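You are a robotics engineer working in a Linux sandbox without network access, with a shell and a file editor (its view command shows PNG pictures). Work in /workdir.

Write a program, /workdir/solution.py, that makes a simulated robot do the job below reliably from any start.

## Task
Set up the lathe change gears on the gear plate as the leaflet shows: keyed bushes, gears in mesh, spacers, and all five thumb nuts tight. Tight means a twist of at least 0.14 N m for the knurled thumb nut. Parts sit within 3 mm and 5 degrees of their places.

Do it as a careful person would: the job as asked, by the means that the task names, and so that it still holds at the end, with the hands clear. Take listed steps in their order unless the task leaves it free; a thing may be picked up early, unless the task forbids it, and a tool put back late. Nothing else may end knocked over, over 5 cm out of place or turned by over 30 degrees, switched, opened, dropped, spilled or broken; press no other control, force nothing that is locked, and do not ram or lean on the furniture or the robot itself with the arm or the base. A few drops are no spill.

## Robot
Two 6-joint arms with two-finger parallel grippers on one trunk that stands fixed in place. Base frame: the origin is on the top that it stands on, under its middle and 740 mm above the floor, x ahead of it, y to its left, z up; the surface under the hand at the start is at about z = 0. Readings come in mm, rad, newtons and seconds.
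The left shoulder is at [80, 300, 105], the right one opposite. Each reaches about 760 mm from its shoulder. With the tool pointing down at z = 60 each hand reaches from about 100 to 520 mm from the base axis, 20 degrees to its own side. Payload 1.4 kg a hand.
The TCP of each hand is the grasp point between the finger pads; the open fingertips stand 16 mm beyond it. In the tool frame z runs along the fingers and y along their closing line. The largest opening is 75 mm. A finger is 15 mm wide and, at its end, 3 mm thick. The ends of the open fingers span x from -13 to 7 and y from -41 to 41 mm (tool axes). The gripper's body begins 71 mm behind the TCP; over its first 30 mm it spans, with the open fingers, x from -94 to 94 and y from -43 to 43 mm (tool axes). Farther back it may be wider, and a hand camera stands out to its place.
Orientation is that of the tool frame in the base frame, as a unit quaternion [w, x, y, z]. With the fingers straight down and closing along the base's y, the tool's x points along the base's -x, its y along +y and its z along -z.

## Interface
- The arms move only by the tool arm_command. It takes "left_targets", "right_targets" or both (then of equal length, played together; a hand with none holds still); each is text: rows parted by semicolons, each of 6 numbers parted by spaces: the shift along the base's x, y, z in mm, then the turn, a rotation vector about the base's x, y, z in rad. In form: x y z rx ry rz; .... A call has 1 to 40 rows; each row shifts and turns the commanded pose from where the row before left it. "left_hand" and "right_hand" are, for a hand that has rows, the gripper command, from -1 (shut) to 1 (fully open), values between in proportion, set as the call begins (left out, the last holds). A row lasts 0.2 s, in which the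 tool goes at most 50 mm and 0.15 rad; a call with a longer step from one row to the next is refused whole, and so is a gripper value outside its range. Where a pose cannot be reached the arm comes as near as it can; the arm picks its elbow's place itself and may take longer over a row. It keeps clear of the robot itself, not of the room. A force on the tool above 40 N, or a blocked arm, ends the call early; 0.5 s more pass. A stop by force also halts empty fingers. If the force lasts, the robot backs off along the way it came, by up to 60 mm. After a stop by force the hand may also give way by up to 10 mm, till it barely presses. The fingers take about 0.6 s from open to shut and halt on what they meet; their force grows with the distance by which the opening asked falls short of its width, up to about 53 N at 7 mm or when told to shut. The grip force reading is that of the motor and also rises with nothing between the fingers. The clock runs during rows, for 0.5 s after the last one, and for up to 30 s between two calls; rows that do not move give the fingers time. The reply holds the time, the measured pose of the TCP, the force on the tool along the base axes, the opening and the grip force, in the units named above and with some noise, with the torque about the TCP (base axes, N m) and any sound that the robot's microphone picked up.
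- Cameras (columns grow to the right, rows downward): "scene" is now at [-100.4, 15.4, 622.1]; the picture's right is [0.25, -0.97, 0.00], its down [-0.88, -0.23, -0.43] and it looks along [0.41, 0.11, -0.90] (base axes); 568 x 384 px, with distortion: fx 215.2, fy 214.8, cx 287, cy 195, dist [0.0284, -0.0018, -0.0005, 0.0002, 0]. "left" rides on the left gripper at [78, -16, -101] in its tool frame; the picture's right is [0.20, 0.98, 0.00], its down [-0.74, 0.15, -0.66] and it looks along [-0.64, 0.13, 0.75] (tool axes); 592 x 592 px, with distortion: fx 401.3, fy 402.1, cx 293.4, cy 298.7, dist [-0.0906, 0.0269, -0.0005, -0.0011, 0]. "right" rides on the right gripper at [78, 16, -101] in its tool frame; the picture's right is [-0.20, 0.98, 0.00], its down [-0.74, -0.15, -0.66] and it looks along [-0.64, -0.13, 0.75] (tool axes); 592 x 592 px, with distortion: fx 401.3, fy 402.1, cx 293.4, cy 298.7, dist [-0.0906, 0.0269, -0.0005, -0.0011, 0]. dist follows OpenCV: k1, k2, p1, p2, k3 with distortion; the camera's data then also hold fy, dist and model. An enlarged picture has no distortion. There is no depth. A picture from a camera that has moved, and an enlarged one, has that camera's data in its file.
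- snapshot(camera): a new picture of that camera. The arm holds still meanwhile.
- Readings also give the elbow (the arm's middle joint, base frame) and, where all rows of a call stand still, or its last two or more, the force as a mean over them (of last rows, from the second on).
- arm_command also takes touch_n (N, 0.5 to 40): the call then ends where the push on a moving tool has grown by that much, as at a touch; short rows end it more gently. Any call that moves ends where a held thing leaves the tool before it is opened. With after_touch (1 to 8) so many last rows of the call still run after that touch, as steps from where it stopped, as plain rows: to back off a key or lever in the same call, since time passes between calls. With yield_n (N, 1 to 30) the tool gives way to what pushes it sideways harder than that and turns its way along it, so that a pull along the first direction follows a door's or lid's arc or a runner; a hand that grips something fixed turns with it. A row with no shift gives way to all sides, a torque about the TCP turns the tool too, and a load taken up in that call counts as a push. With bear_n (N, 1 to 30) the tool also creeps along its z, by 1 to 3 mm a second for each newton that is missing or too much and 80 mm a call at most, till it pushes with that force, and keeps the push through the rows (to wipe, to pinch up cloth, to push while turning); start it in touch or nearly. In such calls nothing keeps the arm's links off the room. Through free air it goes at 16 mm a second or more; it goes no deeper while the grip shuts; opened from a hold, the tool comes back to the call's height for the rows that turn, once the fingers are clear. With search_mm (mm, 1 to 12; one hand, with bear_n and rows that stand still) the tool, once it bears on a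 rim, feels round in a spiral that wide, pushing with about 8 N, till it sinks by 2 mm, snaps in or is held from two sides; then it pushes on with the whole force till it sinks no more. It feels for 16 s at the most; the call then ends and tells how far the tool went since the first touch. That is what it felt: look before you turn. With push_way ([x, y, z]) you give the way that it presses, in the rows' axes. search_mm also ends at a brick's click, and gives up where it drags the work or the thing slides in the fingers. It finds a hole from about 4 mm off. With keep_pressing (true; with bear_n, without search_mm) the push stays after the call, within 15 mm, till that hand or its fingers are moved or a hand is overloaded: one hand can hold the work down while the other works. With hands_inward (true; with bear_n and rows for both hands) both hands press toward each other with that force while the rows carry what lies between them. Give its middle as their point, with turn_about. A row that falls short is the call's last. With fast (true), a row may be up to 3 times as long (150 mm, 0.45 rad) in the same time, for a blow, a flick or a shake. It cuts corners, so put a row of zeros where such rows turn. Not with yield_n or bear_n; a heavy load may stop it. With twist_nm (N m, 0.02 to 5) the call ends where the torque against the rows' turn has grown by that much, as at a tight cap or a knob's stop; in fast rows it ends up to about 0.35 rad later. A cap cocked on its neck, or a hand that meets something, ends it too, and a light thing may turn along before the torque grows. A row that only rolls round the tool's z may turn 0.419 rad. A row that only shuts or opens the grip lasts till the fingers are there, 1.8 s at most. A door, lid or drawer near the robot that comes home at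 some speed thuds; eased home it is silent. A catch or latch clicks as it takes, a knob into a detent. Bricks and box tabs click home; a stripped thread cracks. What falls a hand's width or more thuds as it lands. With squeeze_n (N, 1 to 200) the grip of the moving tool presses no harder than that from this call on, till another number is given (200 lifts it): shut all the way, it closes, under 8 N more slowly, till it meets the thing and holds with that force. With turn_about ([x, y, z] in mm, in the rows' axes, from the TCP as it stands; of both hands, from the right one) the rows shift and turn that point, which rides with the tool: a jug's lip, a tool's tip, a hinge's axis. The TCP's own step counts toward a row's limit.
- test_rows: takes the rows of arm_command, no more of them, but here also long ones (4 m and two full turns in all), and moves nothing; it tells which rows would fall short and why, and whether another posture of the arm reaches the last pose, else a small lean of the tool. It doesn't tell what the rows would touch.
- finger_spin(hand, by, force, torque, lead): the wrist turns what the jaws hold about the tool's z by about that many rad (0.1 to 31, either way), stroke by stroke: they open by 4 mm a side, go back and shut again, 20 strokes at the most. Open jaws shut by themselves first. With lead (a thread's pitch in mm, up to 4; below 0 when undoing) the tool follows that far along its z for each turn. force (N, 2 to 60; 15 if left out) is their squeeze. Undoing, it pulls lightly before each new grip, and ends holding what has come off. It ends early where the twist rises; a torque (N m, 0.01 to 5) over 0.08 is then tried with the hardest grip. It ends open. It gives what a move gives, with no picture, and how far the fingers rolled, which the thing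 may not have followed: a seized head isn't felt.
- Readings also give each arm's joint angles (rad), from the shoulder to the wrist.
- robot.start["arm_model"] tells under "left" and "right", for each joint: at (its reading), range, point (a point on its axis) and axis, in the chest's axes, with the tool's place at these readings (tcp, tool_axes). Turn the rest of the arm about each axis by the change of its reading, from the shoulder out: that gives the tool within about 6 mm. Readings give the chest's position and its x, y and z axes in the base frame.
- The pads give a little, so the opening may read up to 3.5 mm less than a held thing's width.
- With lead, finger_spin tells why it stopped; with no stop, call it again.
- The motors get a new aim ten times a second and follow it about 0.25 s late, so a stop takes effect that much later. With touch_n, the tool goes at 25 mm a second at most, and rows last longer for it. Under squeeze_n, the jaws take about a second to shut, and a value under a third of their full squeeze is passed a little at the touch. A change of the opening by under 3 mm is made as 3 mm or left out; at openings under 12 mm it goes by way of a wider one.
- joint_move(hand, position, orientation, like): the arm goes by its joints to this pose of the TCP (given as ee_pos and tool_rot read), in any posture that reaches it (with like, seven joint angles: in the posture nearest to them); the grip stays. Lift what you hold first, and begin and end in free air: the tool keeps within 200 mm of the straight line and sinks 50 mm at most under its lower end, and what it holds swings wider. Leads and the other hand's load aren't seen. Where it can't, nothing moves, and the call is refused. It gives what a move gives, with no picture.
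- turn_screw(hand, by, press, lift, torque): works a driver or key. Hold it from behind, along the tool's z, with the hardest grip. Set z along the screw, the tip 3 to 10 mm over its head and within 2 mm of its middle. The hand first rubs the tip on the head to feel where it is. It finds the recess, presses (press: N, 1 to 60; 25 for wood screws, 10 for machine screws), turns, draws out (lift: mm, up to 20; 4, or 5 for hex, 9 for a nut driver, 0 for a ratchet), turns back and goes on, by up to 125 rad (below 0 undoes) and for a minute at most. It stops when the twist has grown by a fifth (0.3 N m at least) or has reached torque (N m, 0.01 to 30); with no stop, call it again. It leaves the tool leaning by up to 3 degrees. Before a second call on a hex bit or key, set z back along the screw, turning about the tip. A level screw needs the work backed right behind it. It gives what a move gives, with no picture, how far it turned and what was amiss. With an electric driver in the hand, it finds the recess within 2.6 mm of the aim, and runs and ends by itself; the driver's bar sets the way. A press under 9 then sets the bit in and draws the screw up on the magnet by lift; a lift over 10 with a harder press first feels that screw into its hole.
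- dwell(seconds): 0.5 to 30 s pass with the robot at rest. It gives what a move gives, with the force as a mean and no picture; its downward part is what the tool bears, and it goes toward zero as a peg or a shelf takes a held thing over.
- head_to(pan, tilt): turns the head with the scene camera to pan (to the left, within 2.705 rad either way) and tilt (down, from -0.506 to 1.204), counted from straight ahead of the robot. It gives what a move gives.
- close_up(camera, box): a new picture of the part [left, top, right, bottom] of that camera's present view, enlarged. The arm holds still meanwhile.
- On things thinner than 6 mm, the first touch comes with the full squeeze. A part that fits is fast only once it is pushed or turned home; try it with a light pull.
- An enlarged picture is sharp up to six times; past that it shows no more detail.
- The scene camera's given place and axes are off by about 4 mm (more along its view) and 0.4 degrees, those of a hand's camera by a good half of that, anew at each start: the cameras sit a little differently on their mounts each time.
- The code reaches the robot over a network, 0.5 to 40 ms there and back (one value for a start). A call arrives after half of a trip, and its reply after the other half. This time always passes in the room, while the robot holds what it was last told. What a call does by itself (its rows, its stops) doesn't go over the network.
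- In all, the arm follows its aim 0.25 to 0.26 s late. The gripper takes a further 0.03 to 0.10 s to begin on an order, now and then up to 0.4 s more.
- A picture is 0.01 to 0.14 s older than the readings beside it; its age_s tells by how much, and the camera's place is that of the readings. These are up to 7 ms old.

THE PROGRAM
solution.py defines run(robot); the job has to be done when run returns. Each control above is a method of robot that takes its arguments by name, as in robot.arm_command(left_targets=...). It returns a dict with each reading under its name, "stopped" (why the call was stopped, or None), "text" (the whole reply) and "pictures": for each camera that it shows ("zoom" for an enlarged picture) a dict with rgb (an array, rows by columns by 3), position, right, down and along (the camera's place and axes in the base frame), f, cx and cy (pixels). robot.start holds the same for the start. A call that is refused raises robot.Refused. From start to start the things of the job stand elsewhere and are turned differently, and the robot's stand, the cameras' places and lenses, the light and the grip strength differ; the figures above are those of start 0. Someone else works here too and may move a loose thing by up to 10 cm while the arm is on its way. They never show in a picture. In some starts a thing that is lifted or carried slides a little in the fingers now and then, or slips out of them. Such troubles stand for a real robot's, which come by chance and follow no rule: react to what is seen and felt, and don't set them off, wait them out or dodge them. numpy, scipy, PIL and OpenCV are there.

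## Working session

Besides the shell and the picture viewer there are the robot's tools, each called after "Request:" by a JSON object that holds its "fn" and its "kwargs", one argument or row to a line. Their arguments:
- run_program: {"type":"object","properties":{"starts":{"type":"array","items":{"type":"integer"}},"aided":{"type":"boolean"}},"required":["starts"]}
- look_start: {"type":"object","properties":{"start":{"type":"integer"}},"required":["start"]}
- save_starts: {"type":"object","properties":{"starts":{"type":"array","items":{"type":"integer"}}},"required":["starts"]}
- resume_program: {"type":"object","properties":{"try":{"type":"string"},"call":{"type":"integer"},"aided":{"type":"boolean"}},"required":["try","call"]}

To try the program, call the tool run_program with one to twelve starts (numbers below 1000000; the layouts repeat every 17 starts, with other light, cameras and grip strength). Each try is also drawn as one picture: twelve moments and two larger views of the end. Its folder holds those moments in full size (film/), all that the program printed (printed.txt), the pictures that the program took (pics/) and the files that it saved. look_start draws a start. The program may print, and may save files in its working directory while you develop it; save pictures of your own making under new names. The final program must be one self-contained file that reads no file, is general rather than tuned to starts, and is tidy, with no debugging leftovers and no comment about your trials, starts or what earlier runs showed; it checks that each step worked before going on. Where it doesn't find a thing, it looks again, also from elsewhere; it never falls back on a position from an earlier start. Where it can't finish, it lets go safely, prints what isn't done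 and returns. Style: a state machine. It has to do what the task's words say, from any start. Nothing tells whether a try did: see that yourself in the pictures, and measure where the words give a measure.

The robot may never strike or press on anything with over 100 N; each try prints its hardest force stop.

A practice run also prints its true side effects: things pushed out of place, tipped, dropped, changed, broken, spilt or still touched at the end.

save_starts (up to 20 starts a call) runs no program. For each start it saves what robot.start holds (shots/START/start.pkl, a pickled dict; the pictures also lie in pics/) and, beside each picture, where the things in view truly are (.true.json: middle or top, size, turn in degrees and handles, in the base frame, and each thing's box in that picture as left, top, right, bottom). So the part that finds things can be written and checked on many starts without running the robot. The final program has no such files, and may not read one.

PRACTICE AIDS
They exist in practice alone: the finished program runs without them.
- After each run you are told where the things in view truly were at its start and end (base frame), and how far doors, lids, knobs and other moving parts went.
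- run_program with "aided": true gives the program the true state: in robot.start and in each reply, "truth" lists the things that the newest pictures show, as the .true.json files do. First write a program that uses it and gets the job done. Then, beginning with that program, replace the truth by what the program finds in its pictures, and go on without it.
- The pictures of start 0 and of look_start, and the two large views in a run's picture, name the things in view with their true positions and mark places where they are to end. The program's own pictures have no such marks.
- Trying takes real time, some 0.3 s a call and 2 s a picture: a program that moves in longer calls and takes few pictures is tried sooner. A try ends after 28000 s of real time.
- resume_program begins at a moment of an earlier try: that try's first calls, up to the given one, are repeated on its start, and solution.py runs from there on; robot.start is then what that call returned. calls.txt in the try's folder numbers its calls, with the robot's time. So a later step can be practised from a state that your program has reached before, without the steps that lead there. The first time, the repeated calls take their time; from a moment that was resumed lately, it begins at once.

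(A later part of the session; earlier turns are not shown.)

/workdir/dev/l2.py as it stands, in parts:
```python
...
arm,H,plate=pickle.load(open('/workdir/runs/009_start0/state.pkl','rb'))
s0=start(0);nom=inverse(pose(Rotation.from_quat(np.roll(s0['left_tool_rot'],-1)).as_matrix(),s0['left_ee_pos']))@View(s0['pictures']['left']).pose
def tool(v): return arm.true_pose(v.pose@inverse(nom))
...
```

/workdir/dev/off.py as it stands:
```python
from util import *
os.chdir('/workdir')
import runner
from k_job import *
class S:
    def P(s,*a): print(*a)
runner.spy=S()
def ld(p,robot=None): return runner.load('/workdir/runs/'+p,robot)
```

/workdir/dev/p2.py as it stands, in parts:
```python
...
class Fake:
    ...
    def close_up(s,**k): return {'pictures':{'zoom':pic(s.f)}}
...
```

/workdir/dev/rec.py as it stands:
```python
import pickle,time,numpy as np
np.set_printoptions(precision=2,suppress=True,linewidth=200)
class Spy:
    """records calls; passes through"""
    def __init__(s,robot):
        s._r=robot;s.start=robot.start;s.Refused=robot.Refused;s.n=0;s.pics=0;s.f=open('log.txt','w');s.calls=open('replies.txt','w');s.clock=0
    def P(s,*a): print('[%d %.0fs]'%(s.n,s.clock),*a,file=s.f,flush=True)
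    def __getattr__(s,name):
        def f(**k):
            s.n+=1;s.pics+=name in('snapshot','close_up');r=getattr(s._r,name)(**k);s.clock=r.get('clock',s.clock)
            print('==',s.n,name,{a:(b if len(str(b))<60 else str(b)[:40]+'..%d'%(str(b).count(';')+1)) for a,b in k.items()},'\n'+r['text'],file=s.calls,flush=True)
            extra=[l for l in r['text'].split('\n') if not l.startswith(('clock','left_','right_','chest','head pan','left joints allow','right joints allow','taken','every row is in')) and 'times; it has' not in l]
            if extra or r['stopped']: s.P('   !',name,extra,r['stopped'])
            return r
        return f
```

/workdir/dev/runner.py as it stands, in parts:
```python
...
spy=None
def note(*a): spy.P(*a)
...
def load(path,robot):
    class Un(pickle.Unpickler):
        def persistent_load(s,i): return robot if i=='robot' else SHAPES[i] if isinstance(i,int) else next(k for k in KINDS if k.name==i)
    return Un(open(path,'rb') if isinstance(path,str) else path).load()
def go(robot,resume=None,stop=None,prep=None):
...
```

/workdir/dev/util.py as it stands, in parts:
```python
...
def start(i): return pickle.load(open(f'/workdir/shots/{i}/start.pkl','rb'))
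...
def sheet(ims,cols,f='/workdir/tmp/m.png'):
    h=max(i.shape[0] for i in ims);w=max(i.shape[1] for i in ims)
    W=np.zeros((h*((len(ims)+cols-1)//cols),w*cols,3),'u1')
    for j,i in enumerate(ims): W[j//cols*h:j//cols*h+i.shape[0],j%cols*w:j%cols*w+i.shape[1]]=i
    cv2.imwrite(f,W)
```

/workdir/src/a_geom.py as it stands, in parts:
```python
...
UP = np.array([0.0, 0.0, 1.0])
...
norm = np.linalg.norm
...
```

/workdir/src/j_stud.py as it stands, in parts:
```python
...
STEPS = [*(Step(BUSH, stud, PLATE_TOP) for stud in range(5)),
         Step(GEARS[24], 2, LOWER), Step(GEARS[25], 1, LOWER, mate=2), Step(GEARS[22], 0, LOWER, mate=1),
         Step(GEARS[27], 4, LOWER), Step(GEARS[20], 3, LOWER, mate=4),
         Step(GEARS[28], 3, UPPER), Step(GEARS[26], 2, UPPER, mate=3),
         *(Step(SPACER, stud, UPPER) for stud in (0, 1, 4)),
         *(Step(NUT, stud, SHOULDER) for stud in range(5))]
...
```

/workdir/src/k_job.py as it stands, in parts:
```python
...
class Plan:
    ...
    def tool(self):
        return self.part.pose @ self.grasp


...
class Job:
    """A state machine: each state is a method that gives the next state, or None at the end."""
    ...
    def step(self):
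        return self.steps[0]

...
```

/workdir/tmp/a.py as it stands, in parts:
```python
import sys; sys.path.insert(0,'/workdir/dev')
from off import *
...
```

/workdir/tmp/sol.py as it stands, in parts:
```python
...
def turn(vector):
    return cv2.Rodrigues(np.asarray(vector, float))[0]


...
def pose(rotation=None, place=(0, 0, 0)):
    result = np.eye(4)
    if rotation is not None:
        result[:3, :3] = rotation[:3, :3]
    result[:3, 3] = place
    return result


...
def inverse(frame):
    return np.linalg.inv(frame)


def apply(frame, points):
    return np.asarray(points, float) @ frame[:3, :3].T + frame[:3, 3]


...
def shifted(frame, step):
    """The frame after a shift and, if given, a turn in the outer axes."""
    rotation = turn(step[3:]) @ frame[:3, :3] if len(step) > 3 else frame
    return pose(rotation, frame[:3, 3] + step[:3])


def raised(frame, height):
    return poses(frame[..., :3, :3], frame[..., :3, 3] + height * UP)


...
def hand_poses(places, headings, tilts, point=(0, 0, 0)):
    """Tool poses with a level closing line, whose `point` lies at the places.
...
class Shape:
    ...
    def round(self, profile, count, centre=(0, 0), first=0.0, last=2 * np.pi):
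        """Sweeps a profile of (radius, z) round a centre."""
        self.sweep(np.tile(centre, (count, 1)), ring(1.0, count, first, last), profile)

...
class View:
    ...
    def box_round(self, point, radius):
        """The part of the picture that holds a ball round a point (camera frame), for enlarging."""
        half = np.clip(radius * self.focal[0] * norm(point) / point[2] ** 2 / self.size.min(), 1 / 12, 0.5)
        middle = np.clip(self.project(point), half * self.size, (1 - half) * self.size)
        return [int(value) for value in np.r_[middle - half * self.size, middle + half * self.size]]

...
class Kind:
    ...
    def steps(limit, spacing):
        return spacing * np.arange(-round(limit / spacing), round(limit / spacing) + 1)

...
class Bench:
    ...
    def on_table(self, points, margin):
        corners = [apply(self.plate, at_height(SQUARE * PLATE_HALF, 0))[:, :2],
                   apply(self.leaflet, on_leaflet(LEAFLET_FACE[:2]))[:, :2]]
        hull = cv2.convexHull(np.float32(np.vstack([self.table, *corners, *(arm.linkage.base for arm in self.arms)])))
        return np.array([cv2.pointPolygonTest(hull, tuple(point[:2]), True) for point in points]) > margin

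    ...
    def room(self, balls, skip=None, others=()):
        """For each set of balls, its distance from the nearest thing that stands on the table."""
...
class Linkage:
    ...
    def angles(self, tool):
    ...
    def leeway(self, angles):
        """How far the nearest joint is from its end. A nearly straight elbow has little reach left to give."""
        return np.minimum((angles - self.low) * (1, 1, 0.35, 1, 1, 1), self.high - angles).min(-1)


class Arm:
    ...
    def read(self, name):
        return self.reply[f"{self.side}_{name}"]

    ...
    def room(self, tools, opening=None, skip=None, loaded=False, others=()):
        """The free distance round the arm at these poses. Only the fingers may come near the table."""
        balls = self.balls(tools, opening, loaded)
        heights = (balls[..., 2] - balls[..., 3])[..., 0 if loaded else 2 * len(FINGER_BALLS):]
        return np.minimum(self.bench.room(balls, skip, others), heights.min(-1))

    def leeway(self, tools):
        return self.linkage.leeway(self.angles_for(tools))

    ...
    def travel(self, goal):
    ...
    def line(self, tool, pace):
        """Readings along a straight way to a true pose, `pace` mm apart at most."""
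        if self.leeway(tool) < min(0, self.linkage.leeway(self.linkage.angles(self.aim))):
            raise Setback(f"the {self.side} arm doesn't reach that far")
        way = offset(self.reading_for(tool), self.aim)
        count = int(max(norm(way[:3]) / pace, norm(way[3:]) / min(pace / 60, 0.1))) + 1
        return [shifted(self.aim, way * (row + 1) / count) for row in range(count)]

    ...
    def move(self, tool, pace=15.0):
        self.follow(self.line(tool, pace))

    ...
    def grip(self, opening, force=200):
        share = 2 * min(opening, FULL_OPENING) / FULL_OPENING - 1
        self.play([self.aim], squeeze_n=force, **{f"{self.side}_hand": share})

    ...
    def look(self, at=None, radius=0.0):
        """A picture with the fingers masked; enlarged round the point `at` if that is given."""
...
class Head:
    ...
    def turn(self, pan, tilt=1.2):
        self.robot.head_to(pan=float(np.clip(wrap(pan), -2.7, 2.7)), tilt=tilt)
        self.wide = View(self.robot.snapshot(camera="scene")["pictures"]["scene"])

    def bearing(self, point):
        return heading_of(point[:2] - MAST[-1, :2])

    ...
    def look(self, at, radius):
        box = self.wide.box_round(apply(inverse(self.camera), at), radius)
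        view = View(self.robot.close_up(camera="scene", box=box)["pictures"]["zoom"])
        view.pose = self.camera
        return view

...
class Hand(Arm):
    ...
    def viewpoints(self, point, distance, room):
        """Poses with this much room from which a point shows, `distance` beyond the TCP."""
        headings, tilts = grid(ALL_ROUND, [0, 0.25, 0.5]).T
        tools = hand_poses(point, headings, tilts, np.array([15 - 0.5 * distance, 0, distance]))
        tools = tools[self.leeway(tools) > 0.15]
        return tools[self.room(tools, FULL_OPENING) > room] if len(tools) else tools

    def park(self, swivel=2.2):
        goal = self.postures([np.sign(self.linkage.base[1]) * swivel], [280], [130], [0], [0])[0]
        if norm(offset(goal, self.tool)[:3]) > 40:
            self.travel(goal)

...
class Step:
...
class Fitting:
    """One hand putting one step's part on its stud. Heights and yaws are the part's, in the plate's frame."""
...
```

View /workdir/tmp/m.png

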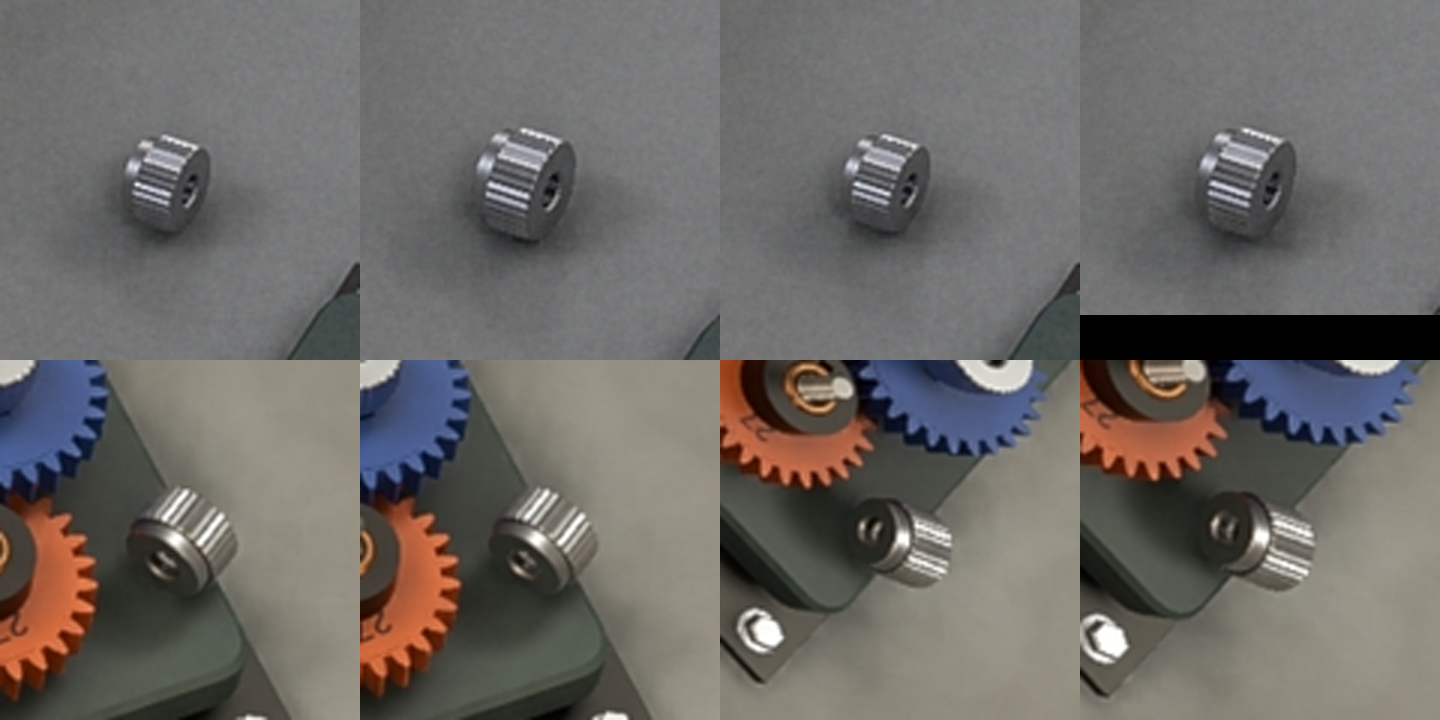

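```bash
cd /workdir; rm -rf runs/00[2-9]_* runs/01[0-7]_*/pics runs/02[0-4]_*/pics; python - <<'E'
import json,glob
f=sorted(glob.glob('/workdir/shots/0/pics/*scene*.true.json'))[0]
t=json.load(open(f));print(type(t)); 
for x in (t if isinstance(t,list) else t['things'])[:16]: print(x)
E
cat > solution.py <<'E'
import sys; sys.path[:0]=['/workdir/dev']
import runner, pickle, json
from k_job import *
def run(robot):
    rng=np.random.default_rng(int(abs(robot.start['left_ee_pos'][0])*10))
    order=[NUT,BUSH,SPACER,GEARS[22],NUT,BUSH,GEARS[27],SPACER,NUT,BUSH,GEARS[20],BUSH]
    rec=[]
    def prep(job):
        job.steps=[]
        rest=list(STEPS)
        for k in order:
            s=next(s for s in rest if s.kind is k);rest.remove(s);job.steps.append(s)
        job.steps+=rest
        def begin_step(self):
            self.fittings={h:Fitting(h,Step(BUSH,self.step.stud,PLATE_TOP)) for h in self.hands};self.looks=0
            return self.choose
        def put_on(self):
            h=self.hand;n=len(rec);kind=h.held.kind
            # drop over the plate or beside it, leaning
            for _ in range(200):
                if n%3==2: p=apply(self.bench.plate,(rng.uniform(-120,120),rng.uniform(-70,50),0));z=95
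                else: p=np.r_[rng.uniform(150,400),rng.uniform(-200,200),0];z=60
                t=hand_poses(p+z*UP,rng.uniform(-3,3),rng.choice([-.75,.8]))
                if h.leeway(t)>.15 and h.room(t,loaded=True)>17 and self.bench.on_table([p],40)[0]: break
            h.travel(t)
            way=h.line(shifted(t,np.r_[0,0,30,t[:3,1]*-0.7*np.sign(-t[2,0])]),8) if h.leeway(shifted(t,np.r_[0,0,30,t[:3,1]*-0.7*np.sign(-t[2,0])]))>.05 else [h.aim]
            w2=shifted(t,np.r_[0,0,20,t[:3,1]*0.7]);w3=shifted(t,np.r_[0,0,20,-t[:3,1]*0.7])
            w=max((w2,w3),key=lambda w:w[2,2])
            if h.leeway(w)>.05 and h.room(w,loaded=True)>8: h.move(w)
            at=(h.tool@h.hold)[:3,3]
            h.grip(75);h.held=None
            self.robot.dwell(seconds=2)
            h.move(raised(t,30))
            h.park()
            spot=at*(1,1,0)
            self.head.turn(self.head.bearing(spot),1.2)
            box=self.head.wide.box_round(apply(inverse(self.head.camera),spot),145)
            r=self.robot.close_up(camera='scene',box=box)
            c=[np.array(x['middle']) for x in r['truth'] if 'middle' in x and all(w in x['name'].replace('_',' ') for w in kind.name.split()[-1:])]
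            known=[p.pose[:2,3] for p in self.bench.loose]+[e['mid'][:2] for e in rec if e['mid'] is not None]
            c=[m for m in c if min(norm(m[:2]-k) for k in known)>9]
            mid=min(c,key=lambda m:norm(m-spot)) if c else None
            e=dict(kind=kind.name,at=at,mid=mid,views=[(runner.spy.n,'head',self.head.camera)],plate=self.bench.plate);rec.append(e)
            note('DROPPED',kind.name,at,mid,[x['name'] for x in r['truth']] if mid is None else '')
            if mid is not None:
                self.head.look(mid,40);e['views'].append((runner.spy.n,'headzoom',self.head.camera))
                tools=h.viewpoints(mid,55,14)
                tools=tools[tools[:,2,3]>50]
                if len(tools):
                    for roll in(-1.4,0,1.4):
                        with suppress(Setback):
                            h.travel(tools[np.argmin(abs(h.linkage.angles(tools)[:,5]-roll)+rng.uniform(0,.3,len(tools)))])
                            h.look(mid,kind.radius+14);e['views'].append((runner.spy.n,'hand',h.camera))
            pickle.dump(rec,open('drops.pkl','wb'))
            self.steps.pop(0);self.setbacks=self.takes=0
            return self.begin_step if len(rec)<len(order) else None
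        Job.begin_step=begin_step;Job.put_on=put_on;Job.set_aside=put_on
    runner.go(robot,stop=lambda j:j.setbacks>=4,prep=prep)
E
```

```text
<class 'dict'>
{'name': 'keyed bush', 'centre': [294.0, -270.0, 14.0], 'size': [26.0, 25.0, 27.0], 'yaw': -38.0, 'tilt': 0, 'foot_top_z': [0.0, 27.0], 'box': [400, 185, 411, 194]}
{'name': 'change gear', 'centre': [128.0, 513.0, 6.0], 'size': [48.0, 48.0, 11.0], 'yaw': 17.0, 'tilt': 0, 'foot_top_z': [0.0, 11.0], 'box': [147, 173, 165, 188]}
{'name': 'gear spacer', 'centre': [378.0, -91.0, 6.0], 'size': [27.0, 28.0, 11.0], 'yaw': 87.0, 'tilt': 0, 'foot_top_z': [0.0, 11.0], 'box': [347, 153, 356, 161]}
{'name': 'keyed bush', 'centre': [387.0, -207.0, 14.0], 'size': [26.0, 25.0, 27.0], 'yaw': -148.0, 'tilt': 0, 'foot_top_z': [0.0, 27.0], 'box': [382, 156, 392, 166]}
{'name': 'change gear', 'centre': [441.0, 376.0, 6.0], 'size': [54.0, 54.0, 11.0], 'yaw': 164.0, 'tilt': 0, 'foot_top_z': [0.0, 11.0], 'box': [223, 111, 238, 124]}
{'name': 'gear spacer', 'centre': [294.0, -90.0, 6.0], 'size': [27.0, 28.0, 11.0], 'yaw': -117.0, 'tilt': 0, 'foot_top_z': [0.0, 11.0], 'box': [343, 173, 353, 182]}
{'name': 'keyed bush', 'centre': [444.0, 37.0, 14.0], 'size': [26.0, 25.0, 27.0], 'yaw': -105.0, 'tilt': 0, 'foot_top_z': [0.0, 27.0], 'box': [315, 129, 322, 139]}
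{'name': 'change gear', 'centre': [439.0, 157.0, 6.0], 'size': [52.0, 52.0, 11.0], 'yaw': -119.0, 'tilt': 0, 'foot_top_z': [0.0, 11.0], 'box': [279, 124, 293, 137]}
{'name': 'change gear', 'centre': [256.0, 390.0, 6.0], 'size': [56.0, 56.0, 11.0], 'yaw': -91.0, 'tilt': 0, 'foot_top_z': [0.0, 11.0], 'box': [206, 149, 216, 164]}
{'name': 'keyed bush', 'centre': [347.0, -283.0, 14.0], 'size': [26.0, 25.0, 27.0], 'yaw': 150.0, 'tilt': 0, 'foot_top_z': [0.0, 27.0], 'box': [405, 171, 415, 180]}
{'name': 'change gear', 'centre': [321.0, 595.0, 6.0], 'size': [44.0, 44.0, 11.0], 'yaw': -90.0, 'tilt': 0, 'foot_top_z': [0.0, 11.0], 'box': [154, 125, 168, 136]}
{'name': 'change gear', 'centre': [543.0, 391.0, 6.0], 'size': [60.0, 60.0, 11.0], 'yaw': 28.0, 'tilt': 0, 'foot_top_z': [0.0, 11.0], 'box': [233, 93, 244, 105]}
{'name': 'keyed bush', 'centre': [460.0, -267.0, 14.0], 'size': [26.0, 25.0, 27.0], 'yaw': 157.0, 'tilt': 0, 'foot_top_z': [0.0, 27.0], 'box': [401, 143, 411, 152]}
{'name': 'change gear', 'centre': [443.0, 542.0, 6.0], 'size': [58.0, 58.0, 11.0], 'yaw': -8.0, 'tilt': 0, 'foot_top_z': [0.0, 11.0]}
{'name': 'gear spacer', 'centre': [412.0, -157.0, 6.0], 'size': [27.0, 28.0, 11.0], 'yaw': 19.0, 'tilt': 0, 'foot_top_z': [0.0, 11.0], 'box': [367, 148, 377, 157]}
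{'name': 'knurled thumb nut', 'centre': [139.0, -70.0, 8.0], 'size': [24.0, 24.0, 15.0], 'yaw': -176.0, 'tilt': 0, 'foot_top_z': [0.0, 15.0], 'box': [331, 215, 340, 223]}
```

```bash
cd /workdir; python - <<'E'
s=open('solution.py').read()
s=s.replace("""c=[np.array(x['middle']) for x in r['truth'] if 'middle' in x and all(w in x['name'].replace('_',' ') for w in kind.name.split()[-1:])]""",
"""T=r['truth'];T=T['things'] if isinstance(T,dict) else T
            nm={NUT:'knurled thumb nut',BUSH:'keyed bush',SPACER:'gear spacer'}.get(kind,'change gear')
            T=[x for x in T if x['name']==nm]
            c=[np.array(x['centre']) for x in T]""")
s=s.replace("""[x['name'] for x in r['truth']] if mid is None else '')""","""[x for x in T if mid is None or (x['centre']==mid).all()]);e['truth']=T""")
open('solution.py','w').write(s)
E
grep -rn "truth" runs/019_start2/solution.py runs/02[0-4]*/solution.py | head -5
```

```text
(no output)
```

Request:
{"fn": "run_program", "kwargs": {
  "starts": [17,19,24,26],
  "aided": true
}}

```text
start 17: the program ran to its end; ended at 730 s after 410 calls; force stops 0; side effects: none; picture: runs/026_start17/film.png
truly, at the start (base frame, mm): keyed bush middle [294.0, -270.0, 14.0], turned -38.0 degrees; change gear middle [128.0, 513.0, 6.0], turned 17.0 degrees; gear spacer middle [378.0, -91.0, 6.0], turned 87.0 degrees; keyed bush middle [387.0, -207.0, 14.0], turned -148.0 degrees; change gear middle [441.0, 376.0, 6.0], turned 164.0 degrees; gear spacer middle [294.0, -90.0, 6.0], turned -117.0 degrees; keyed bush middle [444.0, 37.0, 14.0], turned -105.0 degrees; change gear middle [439.0, 157.0, 6.0], turned -119.0 degrees; change gear middle [256.0, 390.0, 6.0], turned -91.0 degrees; keyed bush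 middle [347.0, -283.0, 14.0], turned 150.0 degrees; change gear middle [321.0, 595.0, 6.0], turned -90.0 degrees; change gear middle [543.0, 391.0, 6.0], turned 28.0 degrees; keyed bush middle [460.0, -267.0, 14.0], turned 157.0 degrees; change gear middle [443.0, 542.0, 6.0], turned -8.0 degrees; gear spacer middle [412.0, -157.0, 6.0], turned 19.0 degrees; knurled thumb nut middle [139.0, -70.0, 8.0], turned -176.0 degrees
truly, at the end (base frame, mm): keyed bush middle [238.0, -31.0, 14.0], turned -7.0 degrees; change gear middle [394.0, -25.0, 6.0], turned 97.0 degrees; gear spacer middle [318.0, -217.0, 6.0], turned 170.0 degrees; keyed bush middle [387.0, -207.0, 14.0], turned -148.0 degrees; change gear middle [441.0, 376.0, 6.0], turned 164.0 degrees; gear spacer middle [384.0, 59.0, 6.0], turned 59.0 degrees; keyed bush middle [387.0, 85.0, 14.0], turned 77.0 degrees; change gear middle [439.0, 157.0, 6.0], turned -119.0 degrees; change gear middle [256.0, 390.0, 6.0], turned -91.0 degrees; keyed bush middle [179.0, 115.0, 10.0], turned -44.0 degrees; change gear middle [207.0, 142.0, 6.0], turned 65.0 degrees; change gear middle [543.0, 391.0, 6.0], turned 28.0 degrees; keyed bush middle [251.0, 86.0, 32.0], turned 0.0 degrees; change gear middle [386.0, 25.0, 12.0], turned 103.0 degrees; gear spacer middle [412.0, -157.0, 6.0], turned 19.0 degrees; knurled thumb nut middle [296.0, 119.0, 30.0], turned 62.0 degrees
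Not done: keyed bush on stud 5, gear 24 on stud 3, gear 25 on stud 2, gear 28 on stud 4, gear 26 on stud 3, spacer on stud 5, thumb nut on stud 4, thumb nut on stud 5

start 19: the program ran to its end; ended at 915 s after 495 calls; force stops 0; side effects: none; picture: runs/026_start19/film.png
truly, at the start (base frame, mm): keyed bush middle [490.0, -434.0, 14.0], turned -59.0 degrees; change gear middle [140.0, 168.0, 6.0], turned -45.0 degrees; gear spacer middle [809.0, -327.0, 6.0], turned -53.0 degrees; keyed bush middle [521.0, -241.0, 14.0], turned -98.0 degrees; change gear middle [104.0, -27.0, 6.0], turned -13.0 degrees; gear spacer middle [723.0, -389.0, 6.0], turned -175.0 degrees; change gear middle [205.0, -208.0, 6.0], turned 7.0 degrees; change gear middle [146.0, -123.0, 6.0], turned -47.0 degrees; keyed bush middle [295.0, -248.0, 14.0], turned 142.0 degrees; change gear middle [10.0, 158.0, 6.0], turned 131.0 degrees; change gear middle [224.0, 45.0, 6.0], turned 40.0 degrees; keyed bush middle [649.0, -516.0, 14.0], turned 67.0 degrees; change gear middle [308.0, 198.0, 6.0], turned -141.0 degrees; gear spacer middle [634.0, -231.0, 6.0], turned 110.0 degrees; knurled thumb nut middle [383.0, -16.0, 8.0], turned -165.0 degrees; knurled thumb nut middle [622.0, -376.0, 8.0], turned 17.0 degrees
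truly, at the end (base frame, mm): change gear middle [192.0, -40.0, 6.0], turned -88.0 degrees; keyed bush middle [284.0, -281.0, 11.0], turned -57.0 degrees; change gear middle [104.0, -27.0, 6.0], turned -13.0 degrees; gear spacer middle [299.0, 9.0, 8.0], turned -10.0 degrees; keyed bush middle [405.0, -225.0, 32.0], turned -122.0 degrees; change gear middle [205.0, -208.0, 6.0], turned 7.0 degrees; change gear middle [146.0, -122.0, 6.0], turned -48.0 degrees; keyed bush middle [228.0, -28.0, 16.0], turned -64.0 degrees; change gear middle [239.0, 212.0, 6.0], turned -180.0 degrees; change gear middle [224.0, 45.0, 6.0], turned 40.0 degrees; change gear middle [139.0, 142.0, 6.0], turned 31.0 degrees; gear spacer middle [154.0, -155.0, 13.0], turned -176.0 degrees; knurled thumb nut middle [383.0, -41.0, 11.0], turned -165.0 degrees; knurled thumb nut middle [622.0, -376.0, 8.0], turned 17.0 degrees; knurled thumb nut middle [199.0, -291.0, 11.0], turned -105.0 degrees; knurled thumb nut middle [559.0, -146.0, 8.0], turned -65.0 degrees
Setback: the right arm did not get through: stopped in row 5 (right hand): the held thing left the tool; the commanded pose is now the measured one
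Setback: the thumb nut doesn't show in the fingers
/workdir/runs/026_start19/src/k_job.py:203: RuntimeWarning: invalid value encountered in arccos
  p = self.plan; note(' choice', p.hand.side, '%.1f' % p.effort, p.straight, p.way, p.part.pose[:3, 3], p.hand.linkage.angles(p.tool), 'tilt %.2f' % np.arccos(-p.grasp[2, 2]))  #D
Setback: the right arm did not get through: stopped in row 5 (right hand): the held thing left the tool; the commanded pose is now the measured one
Not done: keyed bush on stud 5, gear 24 on stud 3, gear 25 on stud 2, gear 28 on stud 4, gear 26 on stud 3, spacer on stud 5, thumb nut on stud 4, thumb nut on stud 5

start 24: the program ran to its end; ended at 691 s after 374 calls; force stops 0; side effects: none; picture: runs/026_start24/film.png
truly, at the start (base frame, mm): keyed bush middle [607.0, -427.0, 14.0], turned 177.0 degrees; change gear middle [-26.0, 358.0, 6.0], turned -97.0 degrees; gear spacer middle [265.0, -253.0, 6.0], turned -98.0 degrees; change gear middle [131.0, 116.0, 6.0], turned 37.0 degrees; gear spacer middle [700.0, -244.0, 6.0], turned -69.0 degrees; keyed bush middle [361.0, -59.0, 14.0], turned -126.0 degrees; change gear middle [201.0, 319.0, 6.0], turned 117.0 degrees; change gear middle [109.0, -151.0, 6.0], turned 98.0 degrees; change gear middle [-114.0, 186.0, 6.0], turned 165.0 degrees; change gear middle [212.0, 60.0, 6.0], turned -175.0 degrees; keyed bush middle [307.0, -303.0, 14.0], turned 76.0 degrees; change gear middle [331.0, 207.0, 6.0], turned -124.0 degrees; gear spacer middle [491.0, -476.0, 6.0], turned -48.0 degrees; knurled thumb nut middle [342.0, -338.0, 8.0], turned 33.0 degrees; knurled thumb nut middle [199.0, -239.0, 8.0], turned -100.0 degrees; knurled thumb nut middle [493.0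, -283.0, 8.0], turned 36.0 degrees
truly, at the end (base frame, mm): keyed bush middle [607.0, -427.0, 14.0], turned 177.0 degrees; change gear middle [410.0, -118.0, 6.0], turned 68.0 degrees; gear spacer middle [308.0, -5.0, 13.0], turned -8.0 degrees; keyed bush middle [361.0, -98.0, 11.0], turned 15.0 degrees; change gear middle [131.0, 116.0, 6.0], turned 37.0 degrees; gear spacer middle [700.0, -244.0, 6.0], turned -69.0 degrees; keyed bush middle [184.0, -293.0, 10.0], turned -23.0 degrees; change gear middle [201.0, 319.0, 6.0], turned 117.0 degrees; change gear middle [109.0, -151.0, 6.0], turned 98.0 degrees; keyed bush middle [121.0, 54.0, 10.0], turned -141.0 degrees; change gear middle [242.0, 174.0, 12.0], turned -13.0 degrees; change gear middle [212.0, 60.0, 6.0], turned -175.0 degrees; keyed bush middle [309.0, 58.0, 14.0], turned 162.0 degrees; change gear middle [274.0, 195.0, 6.0], turned -162.0 degrees; gear spacer middle [411.0, -172.0, 6.0], turned 132.0 degrees; knurled thumb nut middle [187.0, -111.0, 30.0], turned 155.0 degrees
Setback: the thumb nut is not where it was
/workdir/runs/026_start24/src/k_job.py:203: RuntimeWarning: invalid value encountered in arccos
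  p = self.plan; note(' choice', p.hand.side, '%.1f' % p.effort, p.straight, p.way, p.part.pose[:3, 3], p.hand.linkage.angles(p.tool), 'tilt %.2f' % np.arccos(-p.grasp[2, 2]))  #D
Not done: keyed bush on stud 5, gear 24 on stud 3, gear 25 on stud 2, gear 28 on stud 4, gear 26 on stud 3, spacer on stud 5, thumb nut on stud 4, thumb nut on stud 5

start 26: the program ran to its end; ended at 795 s after 420 calls; force stops 0; side effects: none; picture: runs/026_start26/film.png
truly, at the start (base frame, mm): keyed bush middle [187.0, -43.0, 14.0], turned -92.0 degrees; change gear middle [357.0, 468.0, 6.0], turned -109.0 degrees; gear spacer middle [373.0, 72.0, 6.0], turned 146.0 degrees; keyed bush middle [-105.0, 31.0, 14.0], turned -66.0 degrees; change gear middle [634.0, 200.0, 6.0], turned -172.0 degrees; gear spacer middle [307.0, 318.0, 6.0], turned 128.0 degrees; keyed bush middle [152.0, 4.0, 14.0], turned -57.0 degrees; change gear middle [466.0, 126.0, 6.0], turned 43.0 degrees; change gear middle [509.0, 254.0, 6.0], turned 146.0 degrees; keyed bush middle [267.0, -137.0, 14.0], turned -173.0 degrees; change gear middle [614.0, 608.0, 6.0], turned -53.0 degrees; change gear middle [702.0, 384.0, 6.0], turned -29.0 degrees; keyed bush middle [56.0, -161.0, 14.0], turned 43.0 degrees; change gear middle [393.0, 385.0, 6.0], turned 156.0 degrees; gear spacer middle [69.0, 125.0, 6.0], turned 113.0 degrees; knurled thumb nut middle [436.0, 64.0, 8.0], turned 171.0 degrees
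truly, at the end (base frame, mm): keyed bush middle [184.0, 267.0, 14.0], turned -19.0 degrees; change gear middle [299.0, -2.0, 6.0], turned 98.0 degrees; gear spacer middle [373.0, 72.0, 6.0], turned 146.0 degrees; keyed bush middle [-105.0, 31.0, 14.0], turned -66.0 degrees; change gear middle [634.0, 200.0, 6.0], turned -172.0 degrees; gear spacer middle [181.0, 197.0, 6.0], turned -84.0 degrees; change gear middle [466.0, 126.0, 6.0], turned 43.0 degrees; change gear middle [509.0, 254.0, 6.0], turned 146.0 degrees; keyed bush middle [180.0, 164.0, 10.0], turned -126.0 degrees; change gear middle [702.0, 384.0, 6.0], turned -29.0 degrees; keyed bush middle [212.0, 192.0, 14.0], turned 5.0 degrees; change gear middle [341.0, -78.0, 6.0], turned -16.0 degrees; gear spacer middle [410.0, 136.0, 6.0], turned 23.0 degrees; knurled thumb nut middle [436.0, 64.0, 8.0], turned 171.0 degrees; knurled thumb nut middle [262.0, 21.0, 11.0], turned 30.0 degrees; knurled thumb nut middle [278.0, 129.0, 33.0], turned -70.0 degrees
/workdir/runs/026_start26/src/k_job.py:203: RuntimeWarning: invalid value encountered in arccos
  p = self.plan; note(' choice', p.hand.side, '%.1f' % p.effort, p.straight, p.way, p.part.pose[:3, 3], p.hand.linkage.angles(p.tool), 'tilt %.2f' % np.arccos(-p.grasp[2, 2]))  #D
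Setback: something is in the way of the left hand
Setback: something is in the way of the left hand
Setback: something is in the way of the left hand
Not done: keyed bush on stud 5, gear 24 on stud 3, gear 25 on stud 2, gear 28 on stud 4, gear 26 on stud 3, spacer on stud 5, thumb nut on stud 4, thumb nut on stud 5
```

```bash
cd /workdir; cat > tmp/a.py <<'E'
import sys; sys.path.insert(0,'/workdir/dev')
from off import *
ims=[];k=0
for s in (17,19,24,26):
    for e in pickle.load(open(f'runs/026_start{s}/drops.pkl','rb')):
        t=[x for x in e['truth'] if e['mid'] is not None and (x['centre']==e['mid']).all()]
        print(k,s,e['kind'],e['at'].round(),e['mid'],t and t[0]['tilt'],None if e['mid'] is None else round(norm((e['mid']-e['at'])[:2])),len(e['views']));
        if len(e['views'])>1:
            n=e['views'][1][0]
            f=glob.glob(f'runs/026_start{s}/pics/{n:03d}_zoom.png')
            im=cv2.imread(f[0])[32:352,124:444];im=cv2.resize(im,(200,200),interpolation=cv2.INTER_AREA);cv2.putText(im,str(k),(3,18),0,.6,(0,255,255),2);ims.append(im)
        k+=1
sheet(ims,8)
E
python tmp/a.py; grep -n "left the tool\|SETB" runs/026_start19/log.txt | cut -c1-150
```

```text
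0 17 thumb nut [216.  75.  42.] None [] None 1
1 17 keyed bush [390.  89.  41.] [387.  84.  14.] 0 6 5
2 17 spacer [346. 100.  81.] [384.  58.   6.] 180 57 5
118:[186 325s]    ! arm_command ['stopped in row 5 (right hand): the held thing left the tool; the commanded pose is now the measured one'] stopped in
119:[186 325s] SETBACK the right arm did not get through: stopped in row 5 (right hand): the held thing left the tool; the commanded pose is now the m
145:[210 370s] SETBACK the thumb nut doesn't show in the fingers
147:[211 371s]    ! arm_command ['stopped in row 1 (right hand): the held thing left the tool; the commanded pose is now the measured one'] stopped in
286:[448 840s]    ! arm_command ['stopped in row 5 (right hand): the held thing left the tool; the commanded pose is now the measured one'] stopped in
287:[448 840s] SETBACK the right arm did not get through: stopped in row 5 (right hand): the held thing left the tool; the commanded pose is now the mTraceback (most recent call last):
  File "/workdir/tmp/a.py", line 11, in <module>
    im=cv2.imread(f[0])[32:352,124:444];im=cv2.resize(im,(200,200),interpolation=cv2.INTER_AREA);cv2.putText(im,str(k),(3,18),0,.6,(0,255,255),2);ims.append(im)
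                  ~^^^
IndexError: list index out of range
```

View /workdir/tmp/m.png

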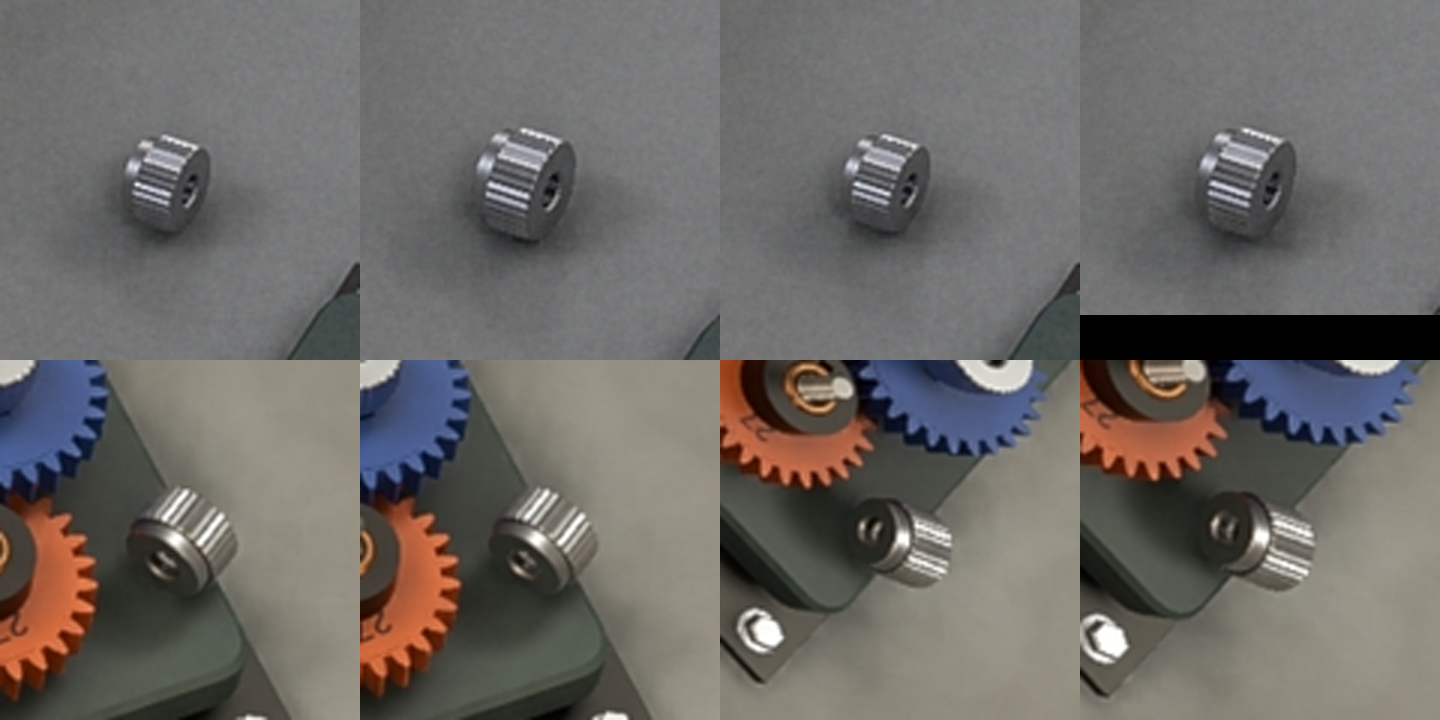

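```bash
cd /workdir; ls runs/026_start17/pics | grep png | tr '\n' ' ' | cut -c1-900; echo; grep -c "snapshot\|close_up" runs/026_start17/calls.txt; ls runs/026_start17/pics | grep -c png;  grep "snapshot\|close_up" runs/026_start17/calls.txt | head -30 | tr '\n' ';'; echo; grep "^==.*\(snapshot\|close_up\)" runs/026_start17/replies.txt | head -30 | cut -d' ' -f2 | tr '\n' ' '; tail -3 runs/026_start17/calls.txt; grep "^==" runs/026_start17/replies.txt | tail -1
```

```text
000_left.png 000_right.png 000_scene.png 001_zoom.png 007_scene.png 008_zoom.png 010_scene.png 011_zoom.png 013_scene.png 014_zoom.png 016_scene.png 017_zoom.png 018_zoom.png 019_zoom.png 020_zoom.png 021_zoom.png 022_zoom.png 024_zoom.png 025_zoom.png 026_zoom.png 027_zoom.png 028_zoom.png 029_zoom.png 030_zoom.png 031_zoom.png 032_zoom.png 034_zoom.png 035_zoom.png 036_zoom.png 037_zoom.png 038_zoom.png 039_zoom.png 040_zoom.png 041_zoom.png 042_zoom.png 043_zoom.png 044_zoom.png 045_zoom.png 046_zoom.png 047_zoom.png 048_zoom.png 049_zoom.png 050_zoom.png 053_scene.png 054_zoom.png 055_zoom.png 056_zoom.png 057_zoom.png 058_zoom.png 060_scene.png 061_zoom.png 065_left.png 066_zoom.png 067_left.png 071_left.png 075_left.png 079_zoom.png 083_zoom.png 086_zoom.png 092_zoom.png 102_scene.png 103_zoom.png 107_zoom.png 110_zoom.png 114_zoom.png 122_zoom.png 131_scene.png 132_zoom.png 133_zo

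159
162
1 1.5 s close_up;5 13.2 s snapshot;6 13.3 s close_up;8 15.1 s snapshot;9 15.2 s close_up;11 17.0 s snapshot;12 17.0 s close_up;14 18.9 s snapshot;15 18.9 s close_up;16 19.1 s close_up;17 21.3 s close_up;18 22.1 s close_up;19 23.9 s close_up;20 25.4 s close_up;21 26.6 s close_up;22 26.8 s close_up;23 27.0 s close_up;24 28.5 s close_up;25 29.3 s close_up;26 29.5 s close_up;27 30.1 s close_up;28 30.3 s close_up;29 30.5 s close_up;30 30.7 s close_up;31 30.9 s close_up;32 31.1 s close_up;33 31.5 s close_up;34 31.6 s close_up;35 31.8 s close_up;36 32.0 s close_up;
1 5 6 8 9 11 12 14 15 16 17 18 19 20 21 22 23 24 25 26 27 28 29 30 31 32 33 34 35 36 408 727.4 s close_up
409 730.1 s arm_command
410 730.1 s close_up
== 410 close_up {'camera': 'right', 'box': [234, 151, 361, 278]} 
```

```bash
cd /workdir; cat >> dev/off.py <<'E'
import functools
@functools.cache
def picmap(run):
    calls=[int(l.split()[0]) for l in open(f'/workdir/runs/{run}/calls.txt') if 'snapshot' in l or 'close_up' in l]
    fs=sorted((f for f in glob.glob(f'/workdir/runs/{run}/pics/*.png') if not os.path.basename(f).startswith('000_')),key=lambda f:int(os.path.basename(f).split('_')[0]))
    return dict(zip(calls[::-1],fs[::-1]))
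def drops():
    out=[]
    for s in (17,19,24,26):
        for e in pickle.load(open(f'/workdir/runs/026_start{s}/drops.pkl','rb')):
            t=[x for x in e['truth'] if e['mid'] is not None and (x['centre']==e['mid']).all()]
            e['tilt']=t[0]['tilt'] if t else None;e['s']=s;e['K']=next(k for k in KINDS if k.name==e['kind'])
            e['views']=[(picmap(f'026_start{s}')[n],w,c) for n,w,c in e['views']];out.append(e)
    return out
E
cat > tmp/a.py <<'E'
import sys; sys.path.insert(0,'/workdir/dev')
from off import *
ims=[]
for k,e in enumerate(drops()):
        print(k,e['s'],e['kind'],e['at'].round(),e['mid'],e['tilt'],None if e['mid'] is None else round(norm((e['mid']-e['at'])[:2])),len(e['views']));
        if len(e['views'])>1:
            im=cv2.imread(e['views'][1][0])[72:312,164:404];im=cv2.resize(im,(200,200),interpolation=cv2.INTER_AREA);cv2.putText(im,str(k),(3,18),0,.6,(0,255,255),2);ims.append(im)
sheet(ims,8)
E
python tmp/a.py
```

```text
0 17 thumb nut [216.  75.  42.] None None None 1
1 17 keyed bush [390.  89.  41.] [387.  84.  14.] 0 6 5
2 17 spacer [346. 100.  81.] [384.  58.   6.] 180 57 5
3 17 gear 22 [379. -32.  46.] [394. -25.   6.] 0 17 5
4 17 thumb nut [374. -96.  48.] None None None 1
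5 17 keyed bush [292. 207. 126.] [180. 116.  10.] 102 144 5
6 17 gear 27 [388.  42.  53.] [386.  25.  12.] 14 17 5
7 17 spacer [ 318. -211.   38.] [ 318. -217.    6.] 0 6 2
8 17 thumb nut [297. 122.  81.] [294. 120.  30.] 0 3 5
9 17 keyed bush [229. -32.  44.] [238. -31.  14.] 0 10 5
10 17 gear 20 [190. 134.  49.] [207. 142.   6.] 180 19 5
11 17 keyed bush [262. 151. 119.] [251.  86.  32.] 102 66 5
12 19 thumb nut [275.  41.  50.] None None None 1
13 19 keyed bush [229. -46.  46.] [226. -30.  16.] 17 17 5
14 19 spacer [ 324. -131.  113.] [ 154. -155.   13.] 90 171 5
15 19 gear 22 [185. -28.  48.] [192. -40.   6.] 0 14 5
16 19 thumb nut [385.  56.  42.] [383. -41.  11.] 90 97 5
17 19 keyed bush [ 376. -207.   79.] [ 403. -226.   32.] 102 34 5
18 19 gear 27 [145. 159.  47.] [139. 142.   6.] 0 18 5
19 19 spacer [295.   9.  45.] [301.   9.   8.] 12 6 5
20 19 thumb nut [ 309. -192.  115.] [ 199. -291.   11.] 90 148 5
21 19 keyed bush [311.  28.  40.] [315.  32.  14.] 0 5 5
22 19 gear 20 [224. 188.  46.] [239. 212.   6.] 0 28 5
23 19 keyed bush [ 390. -222.   74.] [ 284. -281.   11.] 97 121 5
24 24 thumb nut [223.  19.  51.] None None None 1
25 24 keyed bush [306.  68.  46.] [309.  58.  14.] 0 10 5
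26 24 spacer [217. -12.  79.] [308.  -5.  13.] 90 92 5
27 24 gear 22 [ 400. -101.   53.] [ 410. -118.    6.] 0 20 2
28 24 thumb nut [ 182. -109.   48.] [ 187. -111.   30.] 0 5 5
29 24 keyed bush [159.  -4.  78.] [121.  54.  10.] 102 69 5
30 24 gear 27 [241. 184.  49.] [274. 195.   6.] 0 35 5
31 24 spacer [ 401. -181.   48.] [ 411. -172.    6.] 0 13 5
32 24 thumb nut [257. -47.  81.] None None None 1
33 24 keyed bush [ 377. -118.   43.] [361. -98.  11.] 97 26 5
34 24 gear 20 [259. 189.  47.] [242. 174.  12.] 21 22 5
35 24 keyed bush [ 299. -193.  113.] [ 184. -293.   10.] 102 152 2
36 26 thumb nut [324.   9.  48.] None None None 1
37 26 keyed bush [ 204. -136.   50.] [ 215. -139.   14.] 0 11 5
38 26 spacer [406. 238.  84.] [410. 136.   6.] 180 103 5
39 26 gear 22 [288.  -2.  38.] [300.  -2.   6.] 0 12 5
40 26 thumb nut [160.  -8.  46.] [262.  21.  11.] 90 106 5
41 26 keyed bush [238. 142. 110.] [184. 267.  14.] 0 137 5
42 26 gear 27 [355. -76.  55.] [341. -78.   6.] 0 14 5
43 26 spacer [170. 175.  44.] [181. 196.   6.] 0 23 5
44 26 thumb nut [260. 174.  83.] None None None 1
45 26 keyed bush [185. 170.  44.] [182. 165.  10.] 102 6 5
46 26 gear 20 [315. -73.  53.] [318. -73.  16.] 6 3 5
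47 26 keyed bush [205. 173. 120.] [212. 192.  14.] 0 20 5
```

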